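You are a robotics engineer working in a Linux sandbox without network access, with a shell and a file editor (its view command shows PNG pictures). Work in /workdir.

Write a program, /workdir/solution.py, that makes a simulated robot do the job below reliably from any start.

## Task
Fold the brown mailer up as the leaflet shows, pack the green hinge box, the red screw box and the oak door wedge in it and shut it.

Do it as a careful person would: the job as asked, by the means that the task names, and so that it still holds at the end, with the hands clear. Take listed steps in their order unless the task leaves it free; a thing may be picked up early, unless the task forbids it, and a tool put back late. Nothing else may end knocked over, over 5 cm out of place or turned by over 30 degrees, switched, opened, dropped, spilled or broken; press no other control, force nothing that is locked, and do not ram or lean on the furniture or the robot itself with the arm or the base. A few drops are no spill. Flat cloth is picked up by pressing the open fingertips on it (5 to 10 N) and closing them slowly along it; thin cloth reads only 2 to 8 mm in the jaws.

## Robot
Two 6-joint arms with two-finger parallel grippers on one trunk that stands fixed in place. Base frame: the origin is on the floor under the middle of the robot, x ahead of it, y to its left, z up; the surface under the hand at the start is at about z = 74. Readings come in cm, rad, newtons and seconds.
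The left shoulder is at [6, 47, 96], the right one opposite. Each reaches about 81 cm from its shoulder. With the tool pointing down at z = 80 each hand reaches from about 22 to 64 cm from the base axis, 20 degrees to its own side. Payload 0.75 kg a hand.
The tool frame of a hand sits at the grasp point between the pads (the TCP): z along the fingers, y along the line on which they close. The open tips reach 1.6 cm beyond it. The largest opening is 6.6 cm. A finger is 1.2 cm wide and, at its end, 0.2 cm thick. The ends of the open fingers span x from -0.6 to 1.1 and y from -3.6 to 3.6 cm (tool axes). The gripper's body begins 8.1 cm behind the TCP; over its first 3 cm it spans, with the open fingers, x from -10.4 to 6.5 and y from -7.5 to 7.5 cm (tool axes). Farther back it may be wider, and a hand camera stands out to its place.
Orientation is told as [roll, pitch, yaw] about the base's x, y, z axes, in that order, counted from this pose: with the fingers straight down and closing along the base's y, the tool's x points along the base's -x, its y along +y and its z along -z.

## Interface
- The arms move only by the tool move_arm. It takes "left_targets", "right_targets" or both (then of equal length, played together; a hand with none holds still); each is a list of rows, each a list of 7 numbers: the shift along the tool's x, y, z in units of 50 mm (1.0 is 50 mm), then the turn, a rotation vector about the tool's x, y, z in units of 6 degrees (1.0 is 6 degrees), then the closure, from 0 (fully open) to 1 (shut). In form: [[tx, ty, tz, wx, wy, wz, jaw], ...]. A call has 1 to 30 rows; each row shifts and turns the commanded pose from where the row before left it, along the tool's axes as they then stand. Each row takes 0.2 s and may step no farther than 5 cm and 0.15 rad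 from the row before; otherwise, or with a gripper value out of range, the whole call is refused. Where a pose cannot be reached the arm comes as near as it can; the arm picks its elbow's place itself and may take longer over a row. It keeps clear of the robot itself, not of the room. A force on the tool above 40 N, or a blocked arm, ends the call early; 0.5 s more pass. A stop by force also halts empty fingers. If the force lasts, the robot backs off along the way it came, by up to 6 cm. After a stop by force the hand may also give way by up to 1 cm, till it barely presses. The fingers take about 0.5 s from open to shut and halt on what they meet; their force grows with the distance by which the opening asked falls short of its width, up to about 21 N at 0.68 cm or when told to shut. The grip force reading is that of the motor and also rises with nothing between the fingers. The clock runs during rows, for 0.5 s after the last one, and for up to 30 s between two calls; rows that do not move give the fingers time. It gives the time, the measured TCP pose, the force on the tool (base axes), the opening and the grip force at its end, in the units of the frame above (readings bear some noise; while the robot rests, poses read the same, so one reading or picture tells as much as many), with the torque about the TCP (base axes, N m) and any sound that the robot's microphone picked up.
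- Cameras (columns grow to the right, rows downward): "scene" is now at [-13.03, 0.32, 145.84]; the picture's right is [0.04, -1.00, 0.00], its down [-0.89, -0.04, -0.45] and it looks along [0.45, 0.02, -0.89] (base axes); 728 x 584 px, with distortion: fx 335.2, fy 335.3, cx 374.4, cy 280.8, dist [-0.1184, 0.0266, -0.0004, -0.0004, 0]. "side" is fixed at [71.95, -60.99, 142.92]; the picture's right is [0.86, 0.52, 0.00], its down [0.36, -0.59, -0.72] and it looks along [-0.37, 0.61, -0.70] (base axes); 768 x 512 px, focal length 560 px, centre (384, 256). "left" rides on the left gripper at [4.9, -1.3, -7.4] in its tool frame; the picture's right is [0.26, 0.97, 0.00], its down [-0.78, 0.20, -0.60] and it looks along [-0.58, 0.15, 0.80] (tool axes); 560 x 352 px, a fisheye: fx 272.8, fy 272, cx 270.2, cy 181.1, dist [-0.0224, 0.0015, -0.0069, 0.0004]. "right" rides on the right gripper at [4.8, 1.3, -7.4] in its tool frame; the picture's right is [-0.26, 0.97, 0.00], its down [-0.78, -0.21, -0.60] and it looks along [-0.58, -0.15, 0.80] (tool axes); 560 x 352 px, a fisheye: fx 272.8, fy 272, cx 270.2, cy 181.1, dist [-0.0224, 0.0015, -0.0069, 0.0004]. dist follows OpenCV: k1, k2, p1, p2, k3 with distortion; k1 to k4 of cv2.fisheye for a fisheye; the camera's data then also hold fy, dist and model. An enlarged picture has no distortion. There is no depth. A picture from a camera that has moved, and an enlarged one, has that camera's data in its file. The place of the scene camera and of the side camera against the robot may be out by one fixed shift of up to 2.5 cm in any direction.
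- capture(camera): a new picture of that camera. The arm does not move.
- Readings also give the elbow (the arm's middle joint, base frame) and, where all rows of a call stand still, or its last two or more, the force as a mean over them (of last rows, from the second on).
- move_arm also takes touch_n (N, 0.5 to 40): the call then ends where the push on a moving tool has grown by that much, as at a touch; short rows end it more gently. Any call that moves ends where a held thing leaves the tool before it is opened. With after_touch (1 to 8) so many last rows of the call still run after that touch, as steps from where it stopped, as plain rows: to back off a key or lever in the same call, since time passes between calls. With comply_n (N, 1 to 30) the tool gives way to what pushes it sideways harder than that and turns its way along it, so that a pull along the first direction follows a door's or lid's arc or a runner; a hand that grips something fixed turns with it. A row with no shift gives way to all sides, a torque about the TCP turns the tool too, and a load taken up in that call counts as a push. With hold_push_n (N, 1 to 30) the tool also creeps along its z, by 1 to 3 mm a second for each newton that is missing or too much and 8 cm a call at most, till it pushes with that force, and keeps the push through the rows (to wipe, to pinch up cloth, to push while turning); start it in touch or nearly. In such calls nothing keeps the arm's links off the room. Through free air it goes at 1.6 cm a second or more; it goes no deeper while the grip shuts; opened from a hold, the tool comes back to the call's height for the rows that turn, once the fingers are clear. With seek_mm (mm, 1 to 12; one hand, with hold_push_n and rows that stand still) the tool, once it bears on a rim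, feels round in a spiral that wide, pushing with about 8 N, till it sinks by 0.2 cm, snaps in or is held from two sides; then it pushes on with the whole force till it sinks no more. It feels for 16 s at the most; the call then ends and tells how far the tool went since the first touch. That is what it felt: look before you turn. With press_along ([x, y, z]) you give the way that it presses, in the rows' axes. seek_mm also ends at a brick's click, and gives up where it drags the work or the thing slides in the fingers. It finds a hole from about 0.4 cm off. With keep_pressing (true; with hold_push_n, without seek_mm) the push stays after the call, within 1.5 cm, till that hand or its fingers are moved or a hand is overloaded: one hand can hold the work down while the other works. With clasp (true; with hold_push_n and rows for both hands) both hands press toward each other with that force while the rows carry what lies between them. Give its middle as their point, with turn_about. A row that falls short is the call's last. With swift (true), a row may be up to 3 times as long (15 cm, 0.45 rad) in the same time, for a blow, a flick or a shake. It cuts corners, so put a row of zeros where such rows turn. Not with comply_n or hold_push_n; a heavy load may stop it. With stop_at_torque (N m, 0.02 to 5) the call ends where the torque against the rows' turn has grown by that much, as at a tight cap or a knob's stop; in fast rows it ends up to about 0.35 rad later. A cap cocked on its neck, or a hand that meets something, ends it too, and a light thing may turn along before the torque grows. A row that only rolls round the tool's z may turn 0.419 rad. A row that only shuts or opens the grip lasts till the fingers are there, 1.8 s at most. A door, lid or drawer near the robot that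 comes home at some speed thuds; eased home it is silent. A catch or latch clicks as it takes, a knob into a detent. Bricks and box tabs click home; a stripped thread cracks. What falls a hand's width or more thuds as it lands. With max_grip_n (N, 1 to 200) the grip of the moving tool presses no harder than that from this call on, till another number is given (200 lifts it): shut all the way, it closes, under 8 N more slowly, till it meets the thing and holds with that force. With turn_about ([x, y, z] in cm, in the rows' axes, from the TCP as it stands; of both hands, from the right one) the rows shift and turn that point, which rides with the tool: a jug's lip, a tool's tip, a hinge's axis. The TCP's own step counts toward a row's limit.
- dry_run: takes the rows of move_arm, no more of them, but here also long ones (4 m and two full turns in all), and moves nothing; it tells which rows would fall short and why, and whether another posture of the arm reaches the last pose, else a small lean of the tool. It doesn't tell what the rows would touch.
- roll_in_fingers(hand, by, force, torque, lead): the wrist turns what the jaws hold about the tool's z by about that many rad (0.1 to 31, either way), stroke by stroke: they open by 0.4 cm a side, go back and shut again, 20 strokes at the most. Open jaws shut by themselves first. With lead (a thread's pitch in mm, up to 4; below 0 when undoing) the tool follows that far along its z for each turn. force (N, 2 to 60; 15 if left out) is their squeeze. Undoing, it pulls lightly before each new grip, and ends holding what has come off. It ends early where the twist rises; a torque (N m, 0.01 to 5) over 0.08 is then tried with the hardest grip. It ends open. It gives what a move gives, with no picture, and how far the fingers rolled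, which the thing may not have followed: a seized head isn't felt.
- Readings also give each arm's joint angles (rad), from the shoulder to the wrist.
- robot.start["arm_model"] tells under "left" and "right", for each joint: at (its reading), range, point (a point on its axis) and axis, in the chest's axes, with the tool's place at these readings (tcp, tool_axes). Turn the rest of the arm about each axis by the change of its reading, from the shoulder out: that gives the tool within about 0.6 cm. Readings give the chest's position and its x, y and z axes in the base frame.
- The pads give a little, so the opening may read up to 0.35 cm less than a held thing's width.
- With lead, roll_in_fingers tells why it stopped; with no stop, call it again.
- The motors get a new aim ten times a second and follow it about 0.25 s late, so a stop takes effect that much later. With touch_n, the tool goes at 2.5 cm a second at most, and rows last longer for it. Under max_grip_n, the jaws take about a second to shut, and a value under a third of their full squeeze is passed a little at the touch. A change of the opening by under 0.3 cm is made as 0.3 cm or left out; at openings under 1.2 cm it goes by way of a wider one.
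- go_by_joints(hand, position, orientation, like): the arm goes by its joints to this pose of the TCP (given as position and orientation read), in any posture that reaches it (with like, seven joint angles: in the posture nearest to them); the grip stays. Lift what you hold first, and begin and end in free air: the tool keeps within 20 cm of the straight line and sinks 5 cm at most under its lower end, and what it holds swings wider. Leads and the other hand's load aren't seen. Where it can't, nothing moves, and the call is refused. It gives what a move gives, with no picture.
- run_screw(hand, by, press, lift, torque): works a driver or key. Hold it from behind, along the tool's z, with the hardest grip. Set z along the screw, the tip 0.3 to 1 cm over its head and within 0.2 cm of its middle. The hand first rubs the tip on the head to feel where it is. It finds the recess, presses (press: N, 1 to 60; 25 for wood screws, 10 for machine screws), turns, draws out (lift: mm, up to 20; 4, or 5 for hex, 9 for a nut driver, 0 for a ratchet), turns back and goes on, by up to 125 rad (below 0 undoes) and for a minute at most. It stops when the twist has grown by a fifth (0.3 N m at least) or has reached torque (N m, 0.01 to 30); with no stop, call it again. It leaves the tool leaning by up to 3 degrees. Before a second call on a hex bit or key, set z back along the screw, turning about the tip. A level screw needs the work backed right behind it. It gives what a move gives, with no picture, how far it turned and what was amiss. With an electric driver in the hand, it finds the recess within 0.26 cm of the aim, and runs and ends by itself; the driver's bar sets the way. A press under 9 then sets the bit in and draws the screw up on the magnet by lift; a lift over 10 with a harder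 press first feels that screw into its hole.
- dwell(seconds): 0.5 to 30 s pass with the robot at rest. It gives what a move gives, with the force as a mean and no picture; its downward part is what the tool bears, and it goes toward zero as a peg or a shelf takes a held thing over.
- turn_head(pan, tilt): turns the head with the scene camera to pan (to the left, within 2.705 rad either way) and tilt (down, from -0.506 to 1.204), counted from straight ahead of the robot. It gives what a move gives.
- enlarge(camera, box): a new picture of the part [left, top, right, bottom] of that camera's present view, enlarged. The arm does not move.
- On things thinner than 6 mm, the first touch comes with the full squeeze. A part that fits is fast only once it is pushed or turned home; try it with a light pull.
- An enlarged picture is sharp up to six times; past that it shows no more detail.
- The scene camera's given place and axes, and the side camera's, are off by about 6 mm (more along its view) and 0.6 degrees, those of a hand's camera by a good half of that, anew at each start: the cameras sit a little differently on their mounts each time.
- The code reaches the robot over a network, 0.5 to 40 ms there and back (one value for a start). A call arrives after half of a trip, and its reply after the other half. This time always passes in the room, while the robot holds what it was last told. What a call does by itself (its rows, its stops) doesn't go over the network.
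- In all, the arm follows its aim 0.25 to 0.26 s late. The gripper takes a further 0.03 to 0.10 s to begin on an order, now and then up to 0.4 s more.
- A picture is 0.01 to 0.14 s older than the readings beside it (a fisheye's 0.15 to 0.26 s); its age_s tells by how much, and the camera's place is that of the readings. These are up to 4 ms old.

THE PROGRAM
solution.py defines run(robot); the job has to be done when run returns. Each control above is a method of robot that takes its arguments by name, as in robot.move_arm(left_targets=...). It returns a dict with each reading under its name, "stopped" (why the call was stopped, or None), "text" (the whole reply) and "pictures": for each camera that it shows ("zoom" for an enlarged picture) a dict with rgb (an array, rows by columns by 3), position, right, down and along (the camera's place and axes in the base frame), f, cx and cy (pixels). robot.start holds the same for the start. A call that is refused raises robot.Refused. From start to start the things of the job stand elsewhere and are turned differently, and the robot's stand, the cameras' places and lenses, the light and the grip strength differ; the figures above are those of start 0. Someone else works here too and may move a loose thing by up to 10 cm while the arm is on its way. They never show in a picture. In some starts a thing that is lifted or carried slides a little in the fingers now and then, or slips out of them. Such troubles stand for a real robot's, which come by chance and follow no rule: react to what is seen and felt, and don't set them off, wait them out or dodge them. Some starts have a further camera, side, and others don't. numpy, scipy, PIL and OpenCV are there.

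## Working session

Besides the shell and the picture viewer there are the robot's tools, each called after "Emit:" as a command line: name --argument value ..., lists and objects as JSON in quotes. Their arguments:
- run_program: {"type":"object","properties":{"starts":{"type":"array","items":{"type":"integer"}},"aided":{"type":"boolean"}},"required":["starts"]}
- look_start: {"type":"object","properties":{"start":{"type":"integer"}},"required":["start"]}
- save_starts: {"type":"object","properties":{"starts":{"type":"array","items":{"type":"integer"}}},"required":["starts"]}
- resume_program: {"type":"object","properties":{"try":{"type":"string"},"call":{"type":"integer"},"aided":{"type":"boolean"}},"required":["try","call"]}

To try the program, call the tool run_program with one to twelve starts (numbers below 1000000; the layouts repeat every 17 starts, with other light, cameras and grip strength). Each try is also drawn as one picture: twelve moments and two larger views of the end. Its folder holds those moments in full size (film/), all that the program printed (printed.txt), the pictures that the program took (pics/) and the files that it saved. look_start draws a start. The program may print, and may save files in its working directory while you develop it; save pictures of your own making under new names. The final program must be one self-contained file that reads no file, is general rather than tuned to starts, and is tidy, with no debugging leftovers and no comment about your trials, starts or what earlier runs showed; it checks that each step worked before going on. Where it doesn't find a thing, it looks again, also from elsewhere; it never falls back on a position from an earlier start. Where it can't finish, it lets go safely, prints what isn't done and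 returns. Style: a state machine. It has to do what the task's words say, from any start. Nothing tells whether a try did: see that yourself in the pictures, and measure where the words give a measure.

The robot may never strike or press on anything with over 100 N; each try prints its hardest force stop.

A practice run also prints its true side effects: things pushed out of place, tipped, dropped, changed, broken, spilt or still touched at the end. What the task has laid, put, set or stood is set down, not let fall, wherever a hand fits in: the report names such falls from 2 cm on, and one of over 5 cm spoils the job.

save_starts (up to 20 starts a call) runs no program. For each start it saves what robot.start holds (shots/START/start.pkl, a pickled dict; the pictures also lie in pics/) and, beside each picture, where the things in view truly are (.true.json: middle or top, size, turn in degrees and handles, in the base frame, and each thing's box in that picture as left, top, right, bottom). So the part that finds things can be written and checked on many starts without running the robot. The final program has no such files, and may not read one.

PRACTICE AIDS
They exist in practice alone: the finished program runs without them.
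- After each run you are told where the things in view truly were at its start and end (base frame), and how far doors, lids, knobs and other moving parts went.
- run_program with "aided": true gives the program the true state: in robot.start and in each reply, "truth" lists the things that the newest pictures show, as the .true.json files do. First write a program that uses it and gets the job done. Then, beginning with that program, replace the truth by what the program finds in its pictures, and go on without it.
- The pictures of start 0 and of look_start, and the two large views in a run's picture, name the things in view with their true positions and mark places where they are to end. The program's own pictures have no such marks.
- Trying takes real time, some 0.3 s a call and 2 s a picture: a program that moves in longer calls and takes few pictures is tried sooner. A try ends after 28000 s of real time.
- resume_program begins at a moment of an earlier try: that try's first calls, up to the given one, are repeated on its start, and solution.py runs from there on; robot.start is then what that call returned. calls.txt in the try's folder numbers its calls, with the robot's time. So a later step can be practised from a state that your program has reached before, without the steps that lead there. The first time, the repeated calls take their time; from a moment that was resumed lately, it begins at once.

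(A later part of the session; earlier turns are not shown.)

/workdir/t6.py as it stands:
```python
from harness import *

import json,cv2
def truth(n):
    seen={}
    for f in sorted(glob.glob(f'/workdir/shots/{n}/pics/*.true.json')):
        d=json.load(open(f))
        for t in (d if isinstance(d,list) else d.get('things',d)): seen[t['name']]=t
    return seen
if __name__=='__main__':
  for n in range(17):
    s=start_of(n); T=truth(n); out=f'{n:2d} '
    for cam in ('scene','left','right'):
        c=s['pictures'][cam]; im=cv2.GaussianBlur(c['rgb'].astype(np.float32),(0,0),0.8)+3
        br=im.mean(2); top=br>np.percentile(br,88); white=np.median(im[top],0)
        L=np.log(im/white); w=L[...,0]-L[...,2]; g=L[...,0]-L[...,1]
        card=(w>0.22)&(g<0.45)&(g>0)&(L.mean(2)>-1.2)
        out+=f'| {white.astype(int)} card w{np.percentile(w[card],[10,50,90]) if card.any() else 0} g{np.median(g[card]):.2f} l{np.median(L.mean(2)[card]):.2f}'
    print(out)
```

```bash
cd /workdir; cat src/p0_head.py src/p1_arm.py src/p3_room.py
```

```text
"""Fold a roll-end mailer, pack three things in it and shut it, with two arms.

Lengths are in cm, forces in N, angles in degrees unless they are joint angles.
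The mailer's own frame has its origin under the middle of its floor, X along
its long side, Y toward the lid and z up from the table.
"""
import heapq
import itertools
import re
from collections import Counter, namedtuple

import cv2
import numpy as np
from scipy.ndimage import map_coordinates
from scipy.optimize import least_squares
from scipy.spatial import cKDTree
from scipy.spatial.transform import Rotation

LEFT, RIGHT = "left", "right"
HANDS = (LEFT, RIGHT)
OTHER = {LEFT: RIGHT, RIGHT: LEFT}
SIGN = {LEFT: -1, RIGHT: 1}
TABLE_Z = 74.0


class Trouble(Exception):
    """A step did not come out as it should."""


# --------------------------------------------------------------------------
# Geometry
# --------------------------------------------------------------------------

def vec(*values):
    return np.array(values, float)


UP, OUTWARD, FRONT = vec(0, 0, 1), vec(1, 0, 0), vec(0, -1, 0)


def unit(v):
    return np.asarray(v, float) / np.linalg.norm(v)


def sin(degrees):
    return np.sin(np.radians(degrees))


def cos(degrees):
    return np.cos(np.radians(degrees))


def wrap(degrees, period=360):
    return (degrees + period / 2) % period - period / 2


def slope(degrees):
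    """The direction that rises by an angle from X toward z."""
    return vec(cos(degrees), 0, sin(degrees))


def ramp(rows, step, start=None):
    """The rows of a table, filled in at even steps of its first column."""
    rows = np.array(rows, float)
    marks = np.r_[np.arange(rows[0, 0] if start is None else start, rows[-1, 0], step), rows[-1, 0]]
    return np.array([np.interp(marks, rows[:, 0], column) for column in rows.T]).T


def rot(rotvec):
    """Rotation matrix of a rotation vector in radians."""
    angle = np.linalg.norm(rotvec)
    if angle < 1e-12:
        return np.eye(3)
    x, y, z = np.asarray(rotvec, float) / angle
    cross = np.array([[0, -z, y], [z, 0, -x], [-y, x, 0]])
    return np.eye(3) + np.sin(angle) * cross + (1 - np.cos(angle)) * cross @ cross


def unrot(matrix):
    return Rotation.from_matrix(matrix).as_rotvec()


def about_x(degrees):
    return rot([np.radians(degrees), 0, 0])


def about_y(degrees):
    return rot([0, np.radians(degrees), 0])


def about_z(degrees):
    return rot([0, 0, np.radians(degrees)])


def aim(azimuth, pitch, roll=0):
    """Tool axes for fingers that point along an azimuth and down by a pitch.

    With no roll the jaws close along a level line.
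    """
    level = np.array([[0, 0, 1], [0, 1, 0], [-1, 0, 0]], float)
    return about_z(azimuth) @ about_y(pitch) @ level @ about_z(roll)
# --------------------------------------------------------------------------
# Arms
# --------------------------------------------------------------------------

JOINTS = [0, 1, 3, 4, 5, 6]
FULL_GAP = 6.59
TIP = 1.6
JOINT_SLACK = vec(3, 12, 9, 4, 4, 7) / 1000       # rad that friction leaves undone
JOINT_STIFFNESS = vec(75, 220, 150, 25, 100, 15)  # N m per rad
NO_PUSH = np.zeros(3)

# Where the TCP is to be, the opening of the jaws and the force that the tool is to exert.
Way = namedtuple("Way", "p R gap push")


class Arm:
    """One arm's kinematics, its calibration and what it was last told."""

    def __init__(self, name, start):
        model, chest = start["arm_model"][name], np.array(start["chest position"])
        self.name = name
        self.q_zero = np.array(model["at"])[JOINTS]
        self.points = np.array(model["point"])[JOINTS] + chest
        self.axes = np.array([unit(model["axis"][j]) for j in JOINTS])
        self.limits = np.array(model["range"])[JOINTS]
        self.tcp = np.array(model["tcp"]) + chest
        self.tool = Rotation.from_matrix(np.array(model["tool_axes"]).T).as_matrix()
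        self.offset, self.shift = np.zeros(6), np.zeros(3)
        self.gap = FULL_GAP
        self.read(start)
        self.restart()

    def read(self, reply):
        name = self.name
        self.q_read = np.array(reply[name + "_joint angles"])[JOINTS]
        turn = Rotation.from_euler("xyz", reply[name + "_orientation"]).as_matrix()
        self.pose_read = np.array(reply[name + "_position"]), turn @ np.diag([-1.0, 1, -1])
        self.width = reply[name + "_grip_width"]
        self.force = np.array(reply[name + "_contact_force"])

    def restart(self):
        """Take the measured pose as the commanded one, as the robot does after a stop."""
        self.command = self.pose_read
        self.q = self.q_read + self.offset
        self.slack, self.give = np.zeros(6), np.zeros(6)
        self.push = NO_PUSH

    def trim(self):
        """At rest in free air, take up the drift between the pose commanded and the one reached."""
        drift = np.linalg.norm(self.pose()[0] - self.pose(self.q)[0])
        self.q = self.q + (self.q_read + self.offset - self.q) * np.clip(drift / 0.6, 0.4, 1)
        self.command = self.chain(self.q - self.offset + self.slack)[:2]

    def recalibrate(self, offset, shift):
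        self.q = self.q + offset - self.offset
        self.offset, self.shift = offset, shift

    def chain(self, q):
        """TCP, tool axes, Jacobian and joint places by the robot's own model."""
        turn, shift, axes, places = np.eye(3), np.zeros(3), [], []
        for axis, point, angle in zip(self.axes, self.points, q - self.q_zero):
            axes.append(turn @ axis)
            places.append(turn @ point + shift)
            step = rot(axis * angle)
            shift, turn = shift + turn @ (point - step @ point), turn @ step
        p, axes, places = turn @ self.tcp + shift, np.array(axes), np.array(places)
        return p, turn @ self.tool, np.vstack([np.cross(axes, p - places).T, axes.T]), places

    def pose(self, q=None):
        """The true pose of the TCP at the given joint angles, or as it stands."""
        p, R = self.chain(self.q_read + self.offset if q is None else q)[:2]
        return p + self.shift, R

    def solve(self, way, q, rounds=30):
        """Joint angles near q that reach a way point, or None."""
        weight = vec(1, 1, 1, 20, 20, 20)
        low, high = self.limits.T + self.offset + vec(0.02, -0.02)[:, None]
        for _ in range(rounds):
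            p, R, jacobian, _ = self.chain(q)
            miss = np.r_[way.p - self.shift - p, unrot(way.R @ R.T)] * weight
            if np.abs(miss).max() < 3e-3:
                break
            jacobian = jacobian * weight[:, None]
            step = np.linalg.solve(jacobian.T @ jacobian + 0.05 * np.eye(6), jacobian.T @ miss)
            q = np.clip(q + step * min(1, 0.4 / np.abs(step).max()), low, high)
        return q if np.linalg.norm(miss) < 0.1 else None

    def posture(self, way):
        """Joint angles for a way point with the wrist bent the usual way, or None."""
        found = []
        for roll in (0, 1.4, -1.4):
            for spin in (0, 2, -2):
                q = self.solve(way, vec(0.8, 0.4, 1.7, roll, 0.9, spin), 50)
                if q is not None and q[4] > 0.1:
                    found.append(q)
            if found:
                return min(found, key=lambda q: abs(q[3]))
        return None

    def line(self, ways, step, turn_step):
        """Joint angles, opening and push along straight lines through way points."""
        last, q, out = Way(*self.pose(self.q), self.gap, self.push), self.q, []
        for way in ways:
            turn = unrot(way.R @ last.R.T)
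            count = max(1, int(np.ceil(max(np.linalg.norm(way.p - last.p) / step,
                                           np.linalg.norm(turn) / turn_step))))
            for part in np.arange(1, count + 1) / count:
                q = self.solve(Way(last.p + (way.p - last.p) * part, rot(turn * part) @ last.R, 0, 0), q)
                if q is None:
                    raise Trouble(f"the {self.name} hand cannot reach {np.round(way.p)}")
                out.append((q, last.gap + (way.gap - last.gap) * part, last.push + (way.push - last.push) * part))
            last = way
        return out

    def swing(self, postures, gap):
        """The same along straight lines in joint space."""
        out, last = [], self.q
        for goal in postures:
            count = max(1, int(np.abs(goal - last).max() / 0.14))
            while True:
                qs = np.linspace(last, goal, count + 1)
                poses = [self.pose(q) for q in qs]
                if all(np.linalg.norm(a[0] - b[0]) < 3.8 and np.linalg.norm(unrot(a[1] @ b[1].T)) < 0.12
                       for a, b in zip(poses, poses[1:])):
                    break
                count += 1 + count // 6
            out += [(q, gap, NO_PUSH) for q in qs[1:]]
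            last = goal
        return out

    def rows(self, q, gap, push, last):
        """Rows of move_arm that bring the true joints to q, allowing for friction and the push."""
        give = self.chain(q)[2][:3].T @ push / 100 / JOINT_STIFFNESS
        self.slack = np.clip(self.slack + 2 * (q + give - self.q - self.give), -JOINT_SLACK, JOINT_SLACK)
        self.q, self.push, self.give = q, push, give
        if last or abs(gap - self.gap) > 0.35:
            self.gap = gap
        p, R = self.chain(q - self.offset + self.slack + give)[:2]
        p0, R0 = self.command
        shift, turn = R0.T @ (p - p0), unrot(R0.T @ R)
        self.command = p, R
        count = int(max(np.linalg.norm(shift) / 4.9, np.linalg.norm(turn) / 0.148)) + 1
        closure = float(np.clip(1 - self.gap / FULL_GAP, 0, 1))
        return [[*(rot(-turn * k / count) @ shift / count / 5).tolist(),
                 *(np.degrees(turn) / count / 6).tolist(), closure] for k in range(count)]


class Body:
    """Both arms and the cameras."""

    def __init__(self, robot):
        self.robot = robot
        self.arms = {hand: Arm(hand, robot.start) for hand in HANDS}

    def note(self, reply):
        for arm in self.arms.values():
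            if arm.name + "_joint angles" in reply:
                arm.read(reply)
        return reply

    def play(self, paths, carrying=False, **options):
        """Play joint paths of one or both arms together; a stop is trouble.

        Card slides off a finger as it folds, which ends a call too; then the rest is played.
        """
        length = max(len(path) for path in paths.values())
        rows, steps = {hand: [] for hand in paths}, []
        for k in range(length):
            new = {hand: self.arms[hand].rows(*path[min(k, len(path) - 1)], k >= len(path) - 1)
                   for hand, path in paths.items()}
            count = max(len(part) for part in new.values())
            steps += [k] * count
            for hand, part in new.items():
                rows[hand] += part + [[0.0] * 6 + part[-1][6:]] * (count - len(part))
        for k in range(0, len(steps), 30):
            reply = self.note(self.robot.move_arm(**{h + "_targets": r[k:k + 30] for h, r in rows.items()}, **options))
            stop = reply["stopped"]
            short = [hand for hand in paths if any(hand in key and "reach" in key for key in reply)]
            if not stop and not short:
                continue
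            rest = {hand: [(arm.q, arm.gap, arm.push)] for hand, arm in self.arms.items()}
            for hand in HANDS if stop else paths:
                self.arms[hand].restart()
            if carrying or "left the tool" not in (stop or ""):
                raise Trouble(stop or f"the {short[0]} hand fell short")
            row = re.search(r"row (\d+)", stop)
            done = steps[min(k + (int(row[1]) if row else 30), len(steps) - 1)]
            return self.play(rest | {hand: path[min(done, len(path) - 1):] for hand, path in paths.items()}, **options)

    def move(self, ways, step=2.0, turn_step=0.1, **options):
        """Move hands along straight lines; ways holds a list of way points for each hand."""
        self.play({hand: self.arms[hand].line(points, step, turn_step) for hand, points in ways.items()}, **options)

    def grip(self, hand, gap, **options):
        arm = self.arms[hand]
        self.play({hand: [(arm.q, gap, arm.push)] * 2}, **options)

    def dwell(self, seconds):
        self.note(self.robot.dwell(seconds=seconds))

    def picture(self, camera, box=None):
        if box is None:
            return self.note(self.robot.capture(camera=camera))["pictures"][camera]
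        return self.note(self.robot.enlarge(camera=camera, box=[int(v) for v in box]))["pictures"]["zoom"]
# --------------------------------------------------------------------------
# Keeping clear
# --------------------------------------------------------------------------

DECK_X, DECK_Z = 17.5, 83.0   # front edge and top of the robot's own deck
LEAFLET_LEAN = 30
MARGIN = 1.8


def block(xs, ys, zs):
    """Points all through a box, no more than about 2.5 cm apart."""
    grids = np.meshgrid(*(np.linspace(a, b, int((b - a) / 2.6) + 2) for a, b in (xs, ys, zs)))
    return np.stack(grids, -1).reshape(-1, 3)


def finger_points():
    back = np.linspace(0, 8.6, 6)
    spans = np.interp(back, [0, 6.8, 8.6], [-0.5, -2.7, -2]), np.interp(back, [0, 5.1, 6.6, 8.6], [0.6, 1.6, 2.8, 1.8])
    faces = np.interp(back, [0, 8.1], [0, 0.65]), np.interp(back, [0, 5, 7.1], [0.15, 2.3, 2.55])
    return np.vstack([np.c_[x, y, TIP - back] for x in spans for y in faces])


FINGER = finger_points()
GRIPPER = {hand: np.vstack([block((-1.8, 1.8), (-7.5, 7.5), (-9.8, -7)),
                            block((3.8, 6.1), (1.3 * s - 1.2, 1.3 * s + 1.2), (-8.7, -6.7)),
                            block((-10.4, -6), (-2.1, 2.1), (-13.7, -9.2)),
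                            block((-6, -3.5), (-1.2, 1.2), (-13, -10.5)),
                            block((-2.5, 3.5), (-3, 3), (-22, -11))]) for hand, s in SIGN.items()}
FOREARM = block((-1.2, 1.2), (-1.2, 1.2), (-1.2, 1.2)) * 2


def arm_points(arm, q, gap):
    """Points on the fingers, the gripper and the forearm."""
    p, R, _, joints = arm.chain(q)
    finger = FINGER + [0, gap / 2, 0]
    tool = np.vstack([finger, finger * [1, -1, 1], GRIPPER[arm.name]]) @ R.T + p
    return np.vstack([tool, *(FOREARM + spot for spot in np.linspace(joints[2], joints[4], 8))]) + arm.shift


def deck_distance(points):
    ahead, above = points[:, 0] - DECK_X, points[:, 2] - DECK_Z
    return np.where((ahead > 0) & (above > 0), np.hypot(ahead, above), np.maximum(ahead, above)).min()


def panel_distance(points, outline):
    """The least distance of points from a panel, both as in the flat blank."""
    low, high = outline.min(0) - 3, outline.max(0) + 3
    points = points[((points > low) & (points < high)).all(1)]
    polygon = outline[:, :2].astype(np.float32)
    return min((np.hypot(min(0, cv2.pointPolygonTest(polygon, (x, y), True)), z - CARD / 2)
                for x, y, z in points.tolist()), default=3)


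class Room:
    """What the arms have to keep clear of, and ways round it."""

    def __init__(self, body):
        self.body = body
        self.mailer = None
        self.leaflet_x = 60.0
        self.floor = TABLE_Z + 1.0

    def clearance(self, points, panels, other):
        gaps = [deck_distance(points),
                points[:, 2].min() - self.floor,
                ((self.leaflet_x - points[:, 0]) * cos(LEAFLET_LEAN) + (points[:, 2] - TABLE_Z) * sin(LEAFLET_LEAN)).min(),
                other.query(points, distance_upper_bound=6)[0].min() - 1]
        gaps += [panel_distance((points - shift) @ turn, outline) for turn, shift, outline in panels]
        return np.minimum(gaps, MARGIN)

    def route(self, hand, goal, other_posture):
        """Postures that lead a hand to a way point through free air, or None."""
        arm, other = self.body.arms[hand], self.body.arms[OTHER[hand]]
        other = cKDTree(arm_points(other, other_posture, other.gap))
        panels = [(turn, shift, PANELS[name].outline) for name, (turn, shift) in self.mailer.frames().items()
                  if turn[2, 2] < 0.99 or abs(shift[2] - TABLE_Z) > 0.5] if self.mailer else []
        gap = max(arm.gap, goal.gap)

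        def room_at(q):
            return self.clearance(arm_points(arm, q, gap), panels, other)

        nodes = [arm.q, arm.posture(goal), arm.posture(parked(hand))]
        if nodes[1] is None:
            raise Trouble(f"the {hand} arm has no posture for the next step")
        outward = vec(0, -SIGN[hand], 0)
        for q in nodes[:2]:
            p, R = arm.pose(q)
            for shift in (-7 * R[:, 2], vec(0, 0, 7), vec(0, 0, 7) + 8 * outward, vec(0, 0, 4) + 16 * outward,
                          vec(-4, 0, 14), vec(-4, 0, 14) + 14 * outward):
                nodes.append(arm.solve(Way(p + shift, R, gap, NO_PUSH), q))
        nodes = [q for q in nodes if q is not None]
        rooms = [room_at(q) for q in nodes]
        tips = [arm.pose(q)[0] for q in nodes]

        def length(i, j):
            return np.linalg.norm(tips[i] - tips[j]) + 14 * np.abs(nodes[i] - nodes[j]).max()

        def free(i, j):
            least = np.minimum(rooms[i] if i < 2 else MARGIN, rooms[j] if j < 2 else MARGIN)
            least = least - np.clip(least / 4, 0.02, 0.3)
            return all((room_at(q) >= least).all()
                       for q in np.linspace(nodes[j], nodes[i], int(length(i, j) / 2) + 2)[:-1])

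        queue, reached = [(0, [0])], set()
        while queue:
            cost, path = heapq.heappop(queue)
            if path[-1] in reached or len(path) > 1 and not free(*path[-2:]):
                continue
            if path[-1] == 1:
                return [nodes[k] for k in path[1:]]
            reached.add(path[-1])
            for k in set(range(len(nodes))) - reached:
                heapq.heappush(queue, (cost + length(path[-1], k) + 3, path + [k]))
        return None

    def travel(self, goals):
        """Bring hands to way points through free air: together where that is safe, else in turn."""
        arms = self.body.arms
        for order in (list(goals), list(goals)[::-1]):
            postures, routes = {hand: arms[hand].q for hand in HANDS}, {}
            for hand in order:
                routes[hand] = self.route(hand, goals[hand], postures[OTHER[hand]])
                if routes[hand] is None:
                    break
                postures[hand] = routes[hand][-1]
            else:
                paths = {hand: arms[hand].swing(routes[hand], goals[hand].gap) for hand in order}
                for turn in [order] if self.apart(paths) else [[hand] for hand in order]:
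                    self.body.play({hand: paths[hand] for hand in turn})
                return
        raise Trouble(f"no free way for the {' and '.join(goals)} hand")

    def apart(self, paths):
        """Whether two paths can be played at the same time."""
        for k in range(max(map(len, paths.values())) if len(paths) > 1 else 0):
            left, right = (arm_points(self.body.arms[hand], *paths[hand][min(k, len(paths[hand]) - 1)][:2])
                           for hand in HANDS)
            if cKDTree(left).query(right)[0].min() < 3:
                return False
        return True


def parked(hand, tcp=(33, 36, 93)):
    return Way(tcp * vec(1, -SIGN[hand], 1), aim(0, 90), FULL_GAP, NO_PUSH)
```

```bash
cd /workdir; cat devjob.py dry.py harness.py clr.py edit.py
```

```text
"""Runs Job in practice: logs, checkpoints, records pictures; optionally the truth stands in for the mailer's perception."""
from harness import *
import time,cv2,traceback
def pack_pic(p): p=dict(p); p['rgb']=cv2.imencode('.png',p['rgb'])[1]; return p
def label(state): return ' '.join(getattr(a,'__name__',getattr(a,'name',a if isinstance(a,str) else '')) for a in state)
class Dev:
    def __init__(s,robot,use_truth=True,ck=None,until=None,tweak=None,verbose=False):
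        s.use_truth=use_truth; s.until=until; s.k=0; s.map=None; s.spy=spy=Spy(robot); s.nrec=0; s.verbose=verbose; s.aided='truth' in robot.start
        s.job=job=Job(spy)
        if ck:
            d=pickle.load(open(f'/workdir/runs/{ck[0]}/ck_{ck[1]:02d}.pkl','rb'))
            assert abs(robot.start['t']-d['t'])<0.3,(robot.start['t'],d['t'],d['n'])
            spy.n=d['n']; spy.truth={**d['truth'],**spy.truth}; s.map=d['map']; s.k=ck[1]; s.job=job=d['job']; job.body.robot=spy
        if tweak: tweak(job)
    def true(s):
        m=s.spy.mailer()
        if s.map is None: return m
        a,b=s.map; t=b.yaw-a.yaw; o=b.origin+about_z(t)@(m.origin-a.origin); return Mailer(o[0],o[1],m.yaw+t,m.folds)
    def record(s,kind,cams,guess,got=None):
        T=s.true() if s.aided else None; s.nrec+=1; a=s.job.arms
        pickle.dump(dict(kind=kind,state=s.state,cams={k:(pack_pic(c.picture),c.place,c.axes) for k,c in cams.items()},guess=guess,true=T,got=got,seen=s.spy.seen,tilt=s.spy.truth.get('brown mailer',{}).get('tilt'),arms={h:(a[h].q_read+a[h].offset,a[h].width) for h in HANDS},items={i.name:s.spy.truth.get(i.name) for i in ITEMS},foot=s.job.room.leaflet_x),open(f'obs_{s.k:02d}_{s.nrec:03d}.pkl','wb'))
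    def patch(s):
        def track(sight,m):
            s.record('track',{'scene':sight.scene(m)},m); return m.moved_to(s.true())
        def inspect(sight,m):
            cams={h:sight.hand(h) for h in HANDS}; seen=set(s.spy.seen); cams['scene']=sight.scene(m); s.record('inspect',cams,m); return s.true()
        if s.use_truth: Sight.track,Sight.inspect=track,inspect
        cal=Sight.calibrate
        def calibrate(sight,shots,blank):
            M=cal(sight,shots,blank)
            if s.aided: s.map=s.spy.mailer(),M; print('  cal',vec(M.x-s.map[0].x,M.y-s.map[0].y,wrap(M.yaw-s.map[0].yaw)),*[e[:6].round(1) for e in sight.arm_errors.values()])
            s.state='calibrate'; s.record('whole',{'scene':sight.whole},M); return M
        Sight.calibrate=calibrate
        find=TopView.find
        def found(view,item,region):
            p=find(view,item,region); t=s.spy.truth.get(item.name)
            if t and s.map and view.camera.picture.get('model')=='fisheye':
                a,b=s.map; o=b.origin+about_z(b.yaw-a.yaw)@(np.array(t['centre'])-a.origin)
                print('  item',item.name,p and vec(p.x-o[0],p.y-o[1],wrap(p.yaw-t['yaw']-b.yaw+a.yaw,180))); s.record('item',{'hand':view.camera},s.job.mailer,p)
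            return p
        TopView.find=found
        move=Bench.move
        def logged(b,spots,*a,**k):
            try: move(b,spots,*a,**k)
            finally:
                if s.aided:
                    T=s.true(); x=' '.join(f"{h[0]}{T.spot(b.arms[h],p[-1].finger,True).tip}<{p[-1].tip} F{(b.arms[h].force@T.axes*[SIGN[h],1,1]).round(0)} w{b.arms[h].width:.2f}" for h,p in spots.items())
                    print('   ',s.spy.n,x,s.spy.ang(),file=s.log,flush=True)
        Bench.move=logged
    def run(s):
        s.log=open('moves.txt','w'); s.patch(); step=Job.step; job=s.job
        def logged(job,*state):
            s.state=label(state); robot=job.body.robot; job.body.robot=None; name=state[0].__name__,*state[1:]; job.tries[name]-=1
            pickle.dump(dict(n=s.spy.n,t=s.spy.t,truth=s.spy.truth,map=s.map,job=job),open(f'ck_{s.k:02d}.pkl','wb')); job.body.robot=robot; job.tries[name]+=1
            if s.until and s.until(s.state,s.k): raise StopIteration
            n=s.spy.n; print(f'[{s.k}] {s.state} @{n}',file=s.log,flush=True)
            try: step(job,*state)
            finally: print(f'[{s.k}] @{n} {s.state} t{s.spy.t:.0f}:',s.spy.ang() if s.aided else '',flush=True)
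            s.k+=1
        Job.step=logged
        try: job.run()
        except StopIteration: pass
        except Exception: traceback.print_exc(file=sys.stdout)
        open('out.txt','w').write('done')
"""Kinematic dry run of the states: python3 dry.py [dx dy dyaw] """
from harness import *
import time,traceback
from t6 import truth
class R: pass
def make(n=6,dev=(0,0,0),foot=62):
    r=R(); r.start=start_of(n); job=Job(r); job.worst={}; job.rows=0; job.Q={h:[] for h in HANDS}
    def play(b,paths,**kw):
        N=max(map(len,paths.values())); job.rows+=N+2.5
        for k in sorted(set(range(0,N,2))|{N-1}):
            qs={h:paths[h][min(k,len(paths[h])-1)][0] if h in paths else b.arms[h].q for h in HANDS}
            gs={h:paths[h][min(k,len(paths[h])-1)][1] if h in paths else b.arms[h].gap for h in HANDS}
            for h in paths: job.Q[h].append(qs[h])
            for h in paths:
                a=b.arms[h]; push=paths[h][min(k,len(paths[h])-1)][2]; qc=qs[h]+a.chain(qs[h])[2][:3].T@push/100/JOINT_STIFFNESS+JOINT_SLACK*np.sign(a.chain(qs[h])[2][:3].T@push)
                for key,v in clear(b.arms,{h:qc},gs,None,foot).items():
                    if key[1]=='deck': job.worst[key]=min(job.worst.get(key,9),v)
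            for key,v in clear(b.arms,qs,gs,None,foot).items(): job.worst[key]=min(job.worst.get(key,9),v)
        for h,p in paths.items(): a=b.arms[h]; a.q,a.gap,a.push=p[-1]; a.q_read=a.q; a.width=max(a.gap,job.w)
    job.w=0.2; Body.play=play
    def dwell(b,s): job.rows+=5*s
    Body.dwell=dwell; Sight.track=Sight.inspect=lambda s,m:m
    def land(b,spots,frame=None): b.move({h:[s] for h,s in spots.items()},frame=frame); return spots
    Bench.land=land; job.sight.arm_errors={}
    T=truth(n); m=T['brown mailer']; job.room.mailer=Mailer(*m['centre'][:2],m['yaw']); job.room.leaflet_x=foot
    job.first_place=Place(np.clip(foot-30.5,31.5,37)+dev[0],dev[1],-90+dev[2]); job.work_place=Place(39.5+dev[0],dev[1],-90+dev[2]); S.SQUARE=-90+dev[2]
    job.items={i:Place(*T[i.name]['centre'][:2],T[i.name]['yaw']) for i in ITEMS}
    Job.find_items=lambda j:j.stand_aside(); Sight.hand=lambda s,h:None
    class TV:
        def __init__(s,*a): s.x=s.y=0
        def find(s,item,region): job.w=item.size[1]; return job.items[item]
    S.TopView=TV
    job.stand_aside(); return job
def go(job,quiet=False):
    while st:=job.next_state():
        name=st[0].__name__,*st[1:]; job.tries[name]+=1; job.worst={}; job.rows=0; job.Q={h:[] for h in HANDS}; t=time.time(); job.w=0.2; msg=''
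        if job.tries[name]>3: break
        try: st[0](*st[1:]); job.inspect()
        except Trouble as e: msg='TROUBLE '+str(e)+' '+str([f.lineno for f in traceback.extract_tb(e.__traceback__) if 'p9' in f.filename])
        if name[0]=='set_aside': job.items[st[1]]=Place(*job.arms[LEFT if job.items[st[1]].y>0 else RIGHT].pose()[0][:1],43*np.sign(job.items[st[1]].y),0)
        Q=np.array(job.Q[LEFT]+job.Q[RIGHT]); rp=report(job.worst,0.6)
        if len(Q) and (msg or rp or not quiet): print(' '.join(getattr(a,'name',a if isinstance(a,str) else '') for a in name),'%.0fs cpu%.1f'%(job.rows/5,time.time()-t),'q4min %.2f'%Q[:,4].min(),rp,msg)
        if msg: print(msg); break
if __name__=='__main__':
    a=list(map(float,sys.argv[1:])); go(make(int(a[0]) if a else 6,a[1:4] or (0,0,0)),len(a)>1)
"""Development harness: loads src/p*.py into one namespace, counts calls, checkpoints, dry runs."""
import glob,pickle,sys,types,os,copy
import numpy as np
S=types.ModuleType('S'); sys.modules['S']=S
for f in sorted(glob.glob('/workdir/src/p*.py')): exec(compile(open(f).read(),f,'exec'),S.__dict__)
globals().update({k:v for k,v in S.__dict__.items() if not k.startswith('__')})
np.set_printoptions(precision=2,suppress=True,linewidth=200)
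OFF6={'left':np.radians([1.52,1.15,-1.28,-4.35,0.06,1.9]),'right':np.radians([0.51,-1.16,1.42,0.95,-3.31,1.96])}
SH={'left ':'l','right ':'r','outer wall':'O','inner wall':'I','wall top':'T','front ear':'FE','back ear':'BE','lid wing':'W','front wall':'F','back wall':'B','tuck flap':'TK'}
def short(n):
    for a,c in SH.items(): n=n.replace(a,c)
    return n
class Spy:
    """Wraps the robot: counts calls, keeps the truth."""
    def __init__(s,robot,n=0):
        s.r=robot; s.start=robot.start; s.n=n; s.truth={}; s.Refused=getattr(robot,'Refused',Exception); s.log=[]; s.upd(robot.start)
    def upd(s,r):
        s.last=r
        if 't' in r: s.t=r['t']
        for t in r.get('truth') or []: s.truth[t['name'].replace('brown mailer ','')]=t
        s.seen={t['name'].replace('brown mailer ','') for t in r.get('truth') or []}
    def __getattr__(s,k):
        f=getattr(s.r,k)
        def g(**kw):
            r=f(**kw); s.n+=1; s.upd(r)
            for key in r:
                if 'sound' in key or 'hear' in key or 'reach' in key: print('   *',s.n,key,r[key])
            if 0 and any(w in r.get('text','').lower() for w in ('click','sound','thud','heard')): print('   * TEXT',[l for l in r['text'].split('\n') if any(w in l.lower() for w in ('click','sound','thud','heard'))])
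            if r.get('stopped'): print('   *',s.n,r['stopped'][:90])
            return r
        return g
    def mailer(s):
        m=s.truth['brown mailer']; b=s.truth.get('back wall')
        yaw=m['yaw']
        ax=[t['axis'] for k,t in s.truth.items() if k in s.seen and k in('back wall','lid','tuck flap')]
        if ax: yaw=np.degrees(np.arctan2(ax[0][1],ax[0][0]))
        return Mailer(m['centre'][0],m['centre'][1],yaw,{k:t['now'] for k,t in s.truth.items() if 'now' in t})
    def ang(s):
        a=' '.join(f"{short(k)}{'=' if k in s.seen else '~'}{t['now']:.0f}" for k,t in sorted(s.truth.items(),key=lambda x:short(x[0])) if 'now' in t and abs(t['now'])>1.5 and not (abs(t['now']-90)<1.5 and short(k)[0] in 'lr' and short(k)[1:]!='W' and 'lid'!=k))
        m=s.truth.get('brown mailer')
        return a+(f" |{m['centre']} {m['yaw']:.0f} t{m['tilt']}" if m else '')
# ---- clearance model
def boxpts(x,y,z,n=3):
    return np.array([(a,b,c) for a in np.linspace(*x,n) for b in np.linspace(*y,n if y[1]-y[0]<8 else 9) for c in np.linspace(*z,n)])
def grip_pts(hand,gap):
    out={}; f=[]
    zs=np.linspace(1.6,-7,13)
    for z in zs:
        xl=np.interp(-z,[-1.6,5.2,7],[-0.5,-2.7,-2]); xh=np.interp(-z,[-1.6,3.5,5,7],[0.5,1.55,2.75,1.8])
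        yo=np.interp(-z,[-1.6,3.4,5.5],[0.15,2.3,2.55]); yi=np.interp(-z,[-1.6,6.5],[0,0.65])
        f+=[(x,s*(y+gap/2),z) for x in (xl,xh) for y in (yi,yo) for s in (1,-1)]
    f=np.array(f); out['tip']=f[f[:,2]>0]; out['finger']=f[f[:,2]<=0]
    out['rail']=boxpts((-1.8,1.8),(-7.5,7.5),(-9.8,-7))
    s=SIGN[hand]; out['cube']=boxpts((3.8,6.1),(1.3*s-1.2,1.3*s+1.2),(-8.7,-6.7))
    out['d405']=np.vstack([boxpts((-10.4,-6),(-2.1,2.1),(-13.7,-9.2)),boxpts((-6,-2),(-1.5,1.5),(-13,-10.5))])
    out['motor']=np.vstack([boxpts((-2.2,2.8),(-3,3),(-15,-9.8)),boxpts((-2.5,3.7),(-3,3),(-22,-15),6)])
    return out
def arm_pts(arm,q,gap):
    p,R,Jm,P=arm.chain(q); out={k:v@R.T+p for k,v in grip_pts(arm.name,gap).items()}
    ring=boxpts((-2.2,2.2),(-2.2,2.2),(-2.2,2.2),2)
    out['forearm']=np.vstack([ring+P[2]+(P[4]-P[2])*t for t in np.linspace(0,1,10)])
    return out
def poly_dist(P,turn,shift,outline):
    L=(P-shift)@turn; c=outline[:,:2].astype(np.float32)
    a=c[None]; b=np.roll(c,-1,0)[None]; x=L[:,None,:2]; d=b-a
    t=np.clip(((x-a)*d).sum(2)/(d*d).sum(2),0,1); e=np.linalg.norm(x-a-t[...,None]*d,axis=2).min(1)
    cr=((a[...,1]>x[...,1])!=(b[...,1]>x[...,1]))&(x[...,0]<d[...,0]*(x[...,1]-a[...,1])/(d[...,1]+1e-12)+a[...,0])
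    e[cr.sum(1)%2==1]=0
    return np.hypot(e,L[:,2]-0.15)-0.15
def clear(arms,qs,gaps,M=None,foot=62,ignore=()):
    from scipy.spatial import cKDTree
    res={}; pts={h:arm_pts(arms[h],qs[h],gaps[h]) for h in qs}
    for h in pts:
        for k,P in pts[h].items():
            n=h[0]+'.'+k
            if k not in('tip','finger'): res[n,'table']=P[:,2].min()-74
            dx,dz=P[:,0]-17.5,P[:,2]-83
            res[n,'deck']=np.where((dx>0)&(dz>0),np.hypot(dx,dz),np.maximum(dx,dz)).min()
            res[n,'leaflet']=np.maximum((foot-P[:,0])*cos(30)+(P[:,2]-74)*sin(30),P[:,1]-14).min()
            if M is not None:
                for name,(t,s) in M.frames().items():
                    if k in('tip',) or any(i in name for i in ignore): continue
                    if abs(t[2,2])>0.999 and abs(s[2]-74)<0.05: continue
                    res[n,short(name)]=poly_dist(P,t,s,PANELS[name].outline).min()
    if len(pts)==2:
        T=cKDTree(np.vstack(list(pts['right'].values())))
        for k,P in pts['left'].items(): res['l.'+k,'right arm']=T.query(P)[0].min()-0.5
    return res
def report(res,lim=1.2):
    return ' '.join(f'{a}/{b}={v:.1f}' for (a,b),v in sorted(res.items(),key=lambda x:x[1]) if v<lim)
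def start_of(n): return pickle.load(open(f'/workdir/shots/{n}/start.pkl','rb'))
def arms_of(n=6): s=start_of(n); return {h:Arm(h,s) for h in HANDS}
def probe(M,ways,lim=1.2,foot=62,ignore=(),arms=arms_of(),tag=''):
    qs={h:arms[h].posture(w) for h,w in ways.items()}
    if any(q is None for q in qs.values()): print(tag,'NO POSTURE',qs); return
    print(tag,*[f'{h[0]}{q}' for h,q in qs.items()],report(clear(arms,qs,{h:w.gap for h,w in ways.items()},M,foot,ignore),lim))
def _mailer(s):
    m=s.truth['brown mailer']; yaw=m['yaw']
    ys=[np.degrees(np.arctan2(t['axis'][1],t['axis'][0])) for k,t in s.truth.items() if k in s.seen and k in('back wall','lid','tuck flap')]
    pv={k:np.array(t['pivot']) for k,t in s.truth.items() if k in s.seen and k.endswith('outer wall')}
    if len(pv)==2: d=pv['right outer wall']-pv['left outer wall']; ys.append(np.degrees(np.arctan2(d[1],d[0])))
    yaw+=np.clip(np.mean([wrap(y-yaw) for y in ys]+[0]),-0.5,0.5)
    return Mailer(m['centre'][0],m['centre'][1],yaw,{k:t['now'] for k,t in s.truth.items() if 'now' in t})
Spy.mailer=_mailer
"""Clearance of hands from panels that a state does not mean to touch (folds as at its start): python3 clr.py state..."""
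from dry import *
import dry
job=make(); oc=dry.clear
while st:=job.next_state():
    name=st[0].__name__,*st[1:]; job.tries[name]+=1; job.w=0.2; job.worst={}
    dry.clear=(lambda arms,qs,gs,M,foot:oc(arms,qs,gs,job.mailer,foot)) if name[0] in sys.argv else oc
    st[0](*st[1:]); job.inspect()
    if name[0] in sys.argv: print(*[getattr(a,'name',a) for a in name],':',report(job.worst,1.0),flush=True)
    if name[0]=='set_aside': job.items[st[1]]=Place(34 if st[1].colour=='red' else 46,43*np.sign(job.items[st[1]].y),0)
    if name[0]=='fold_front_wall': job.expect({'back wall':84.5})
def sub(f,a,b):
    f=f if '/' in f or f.endswith('.py') else [p for p in __import__('glob').glob(f'/workdir/src/{f}*.py')][0]
    s=open(f).read(); assert s.count(a)==1,(f,a,s.count(a)); open(f,'w').write(s.replace(a,b))
```

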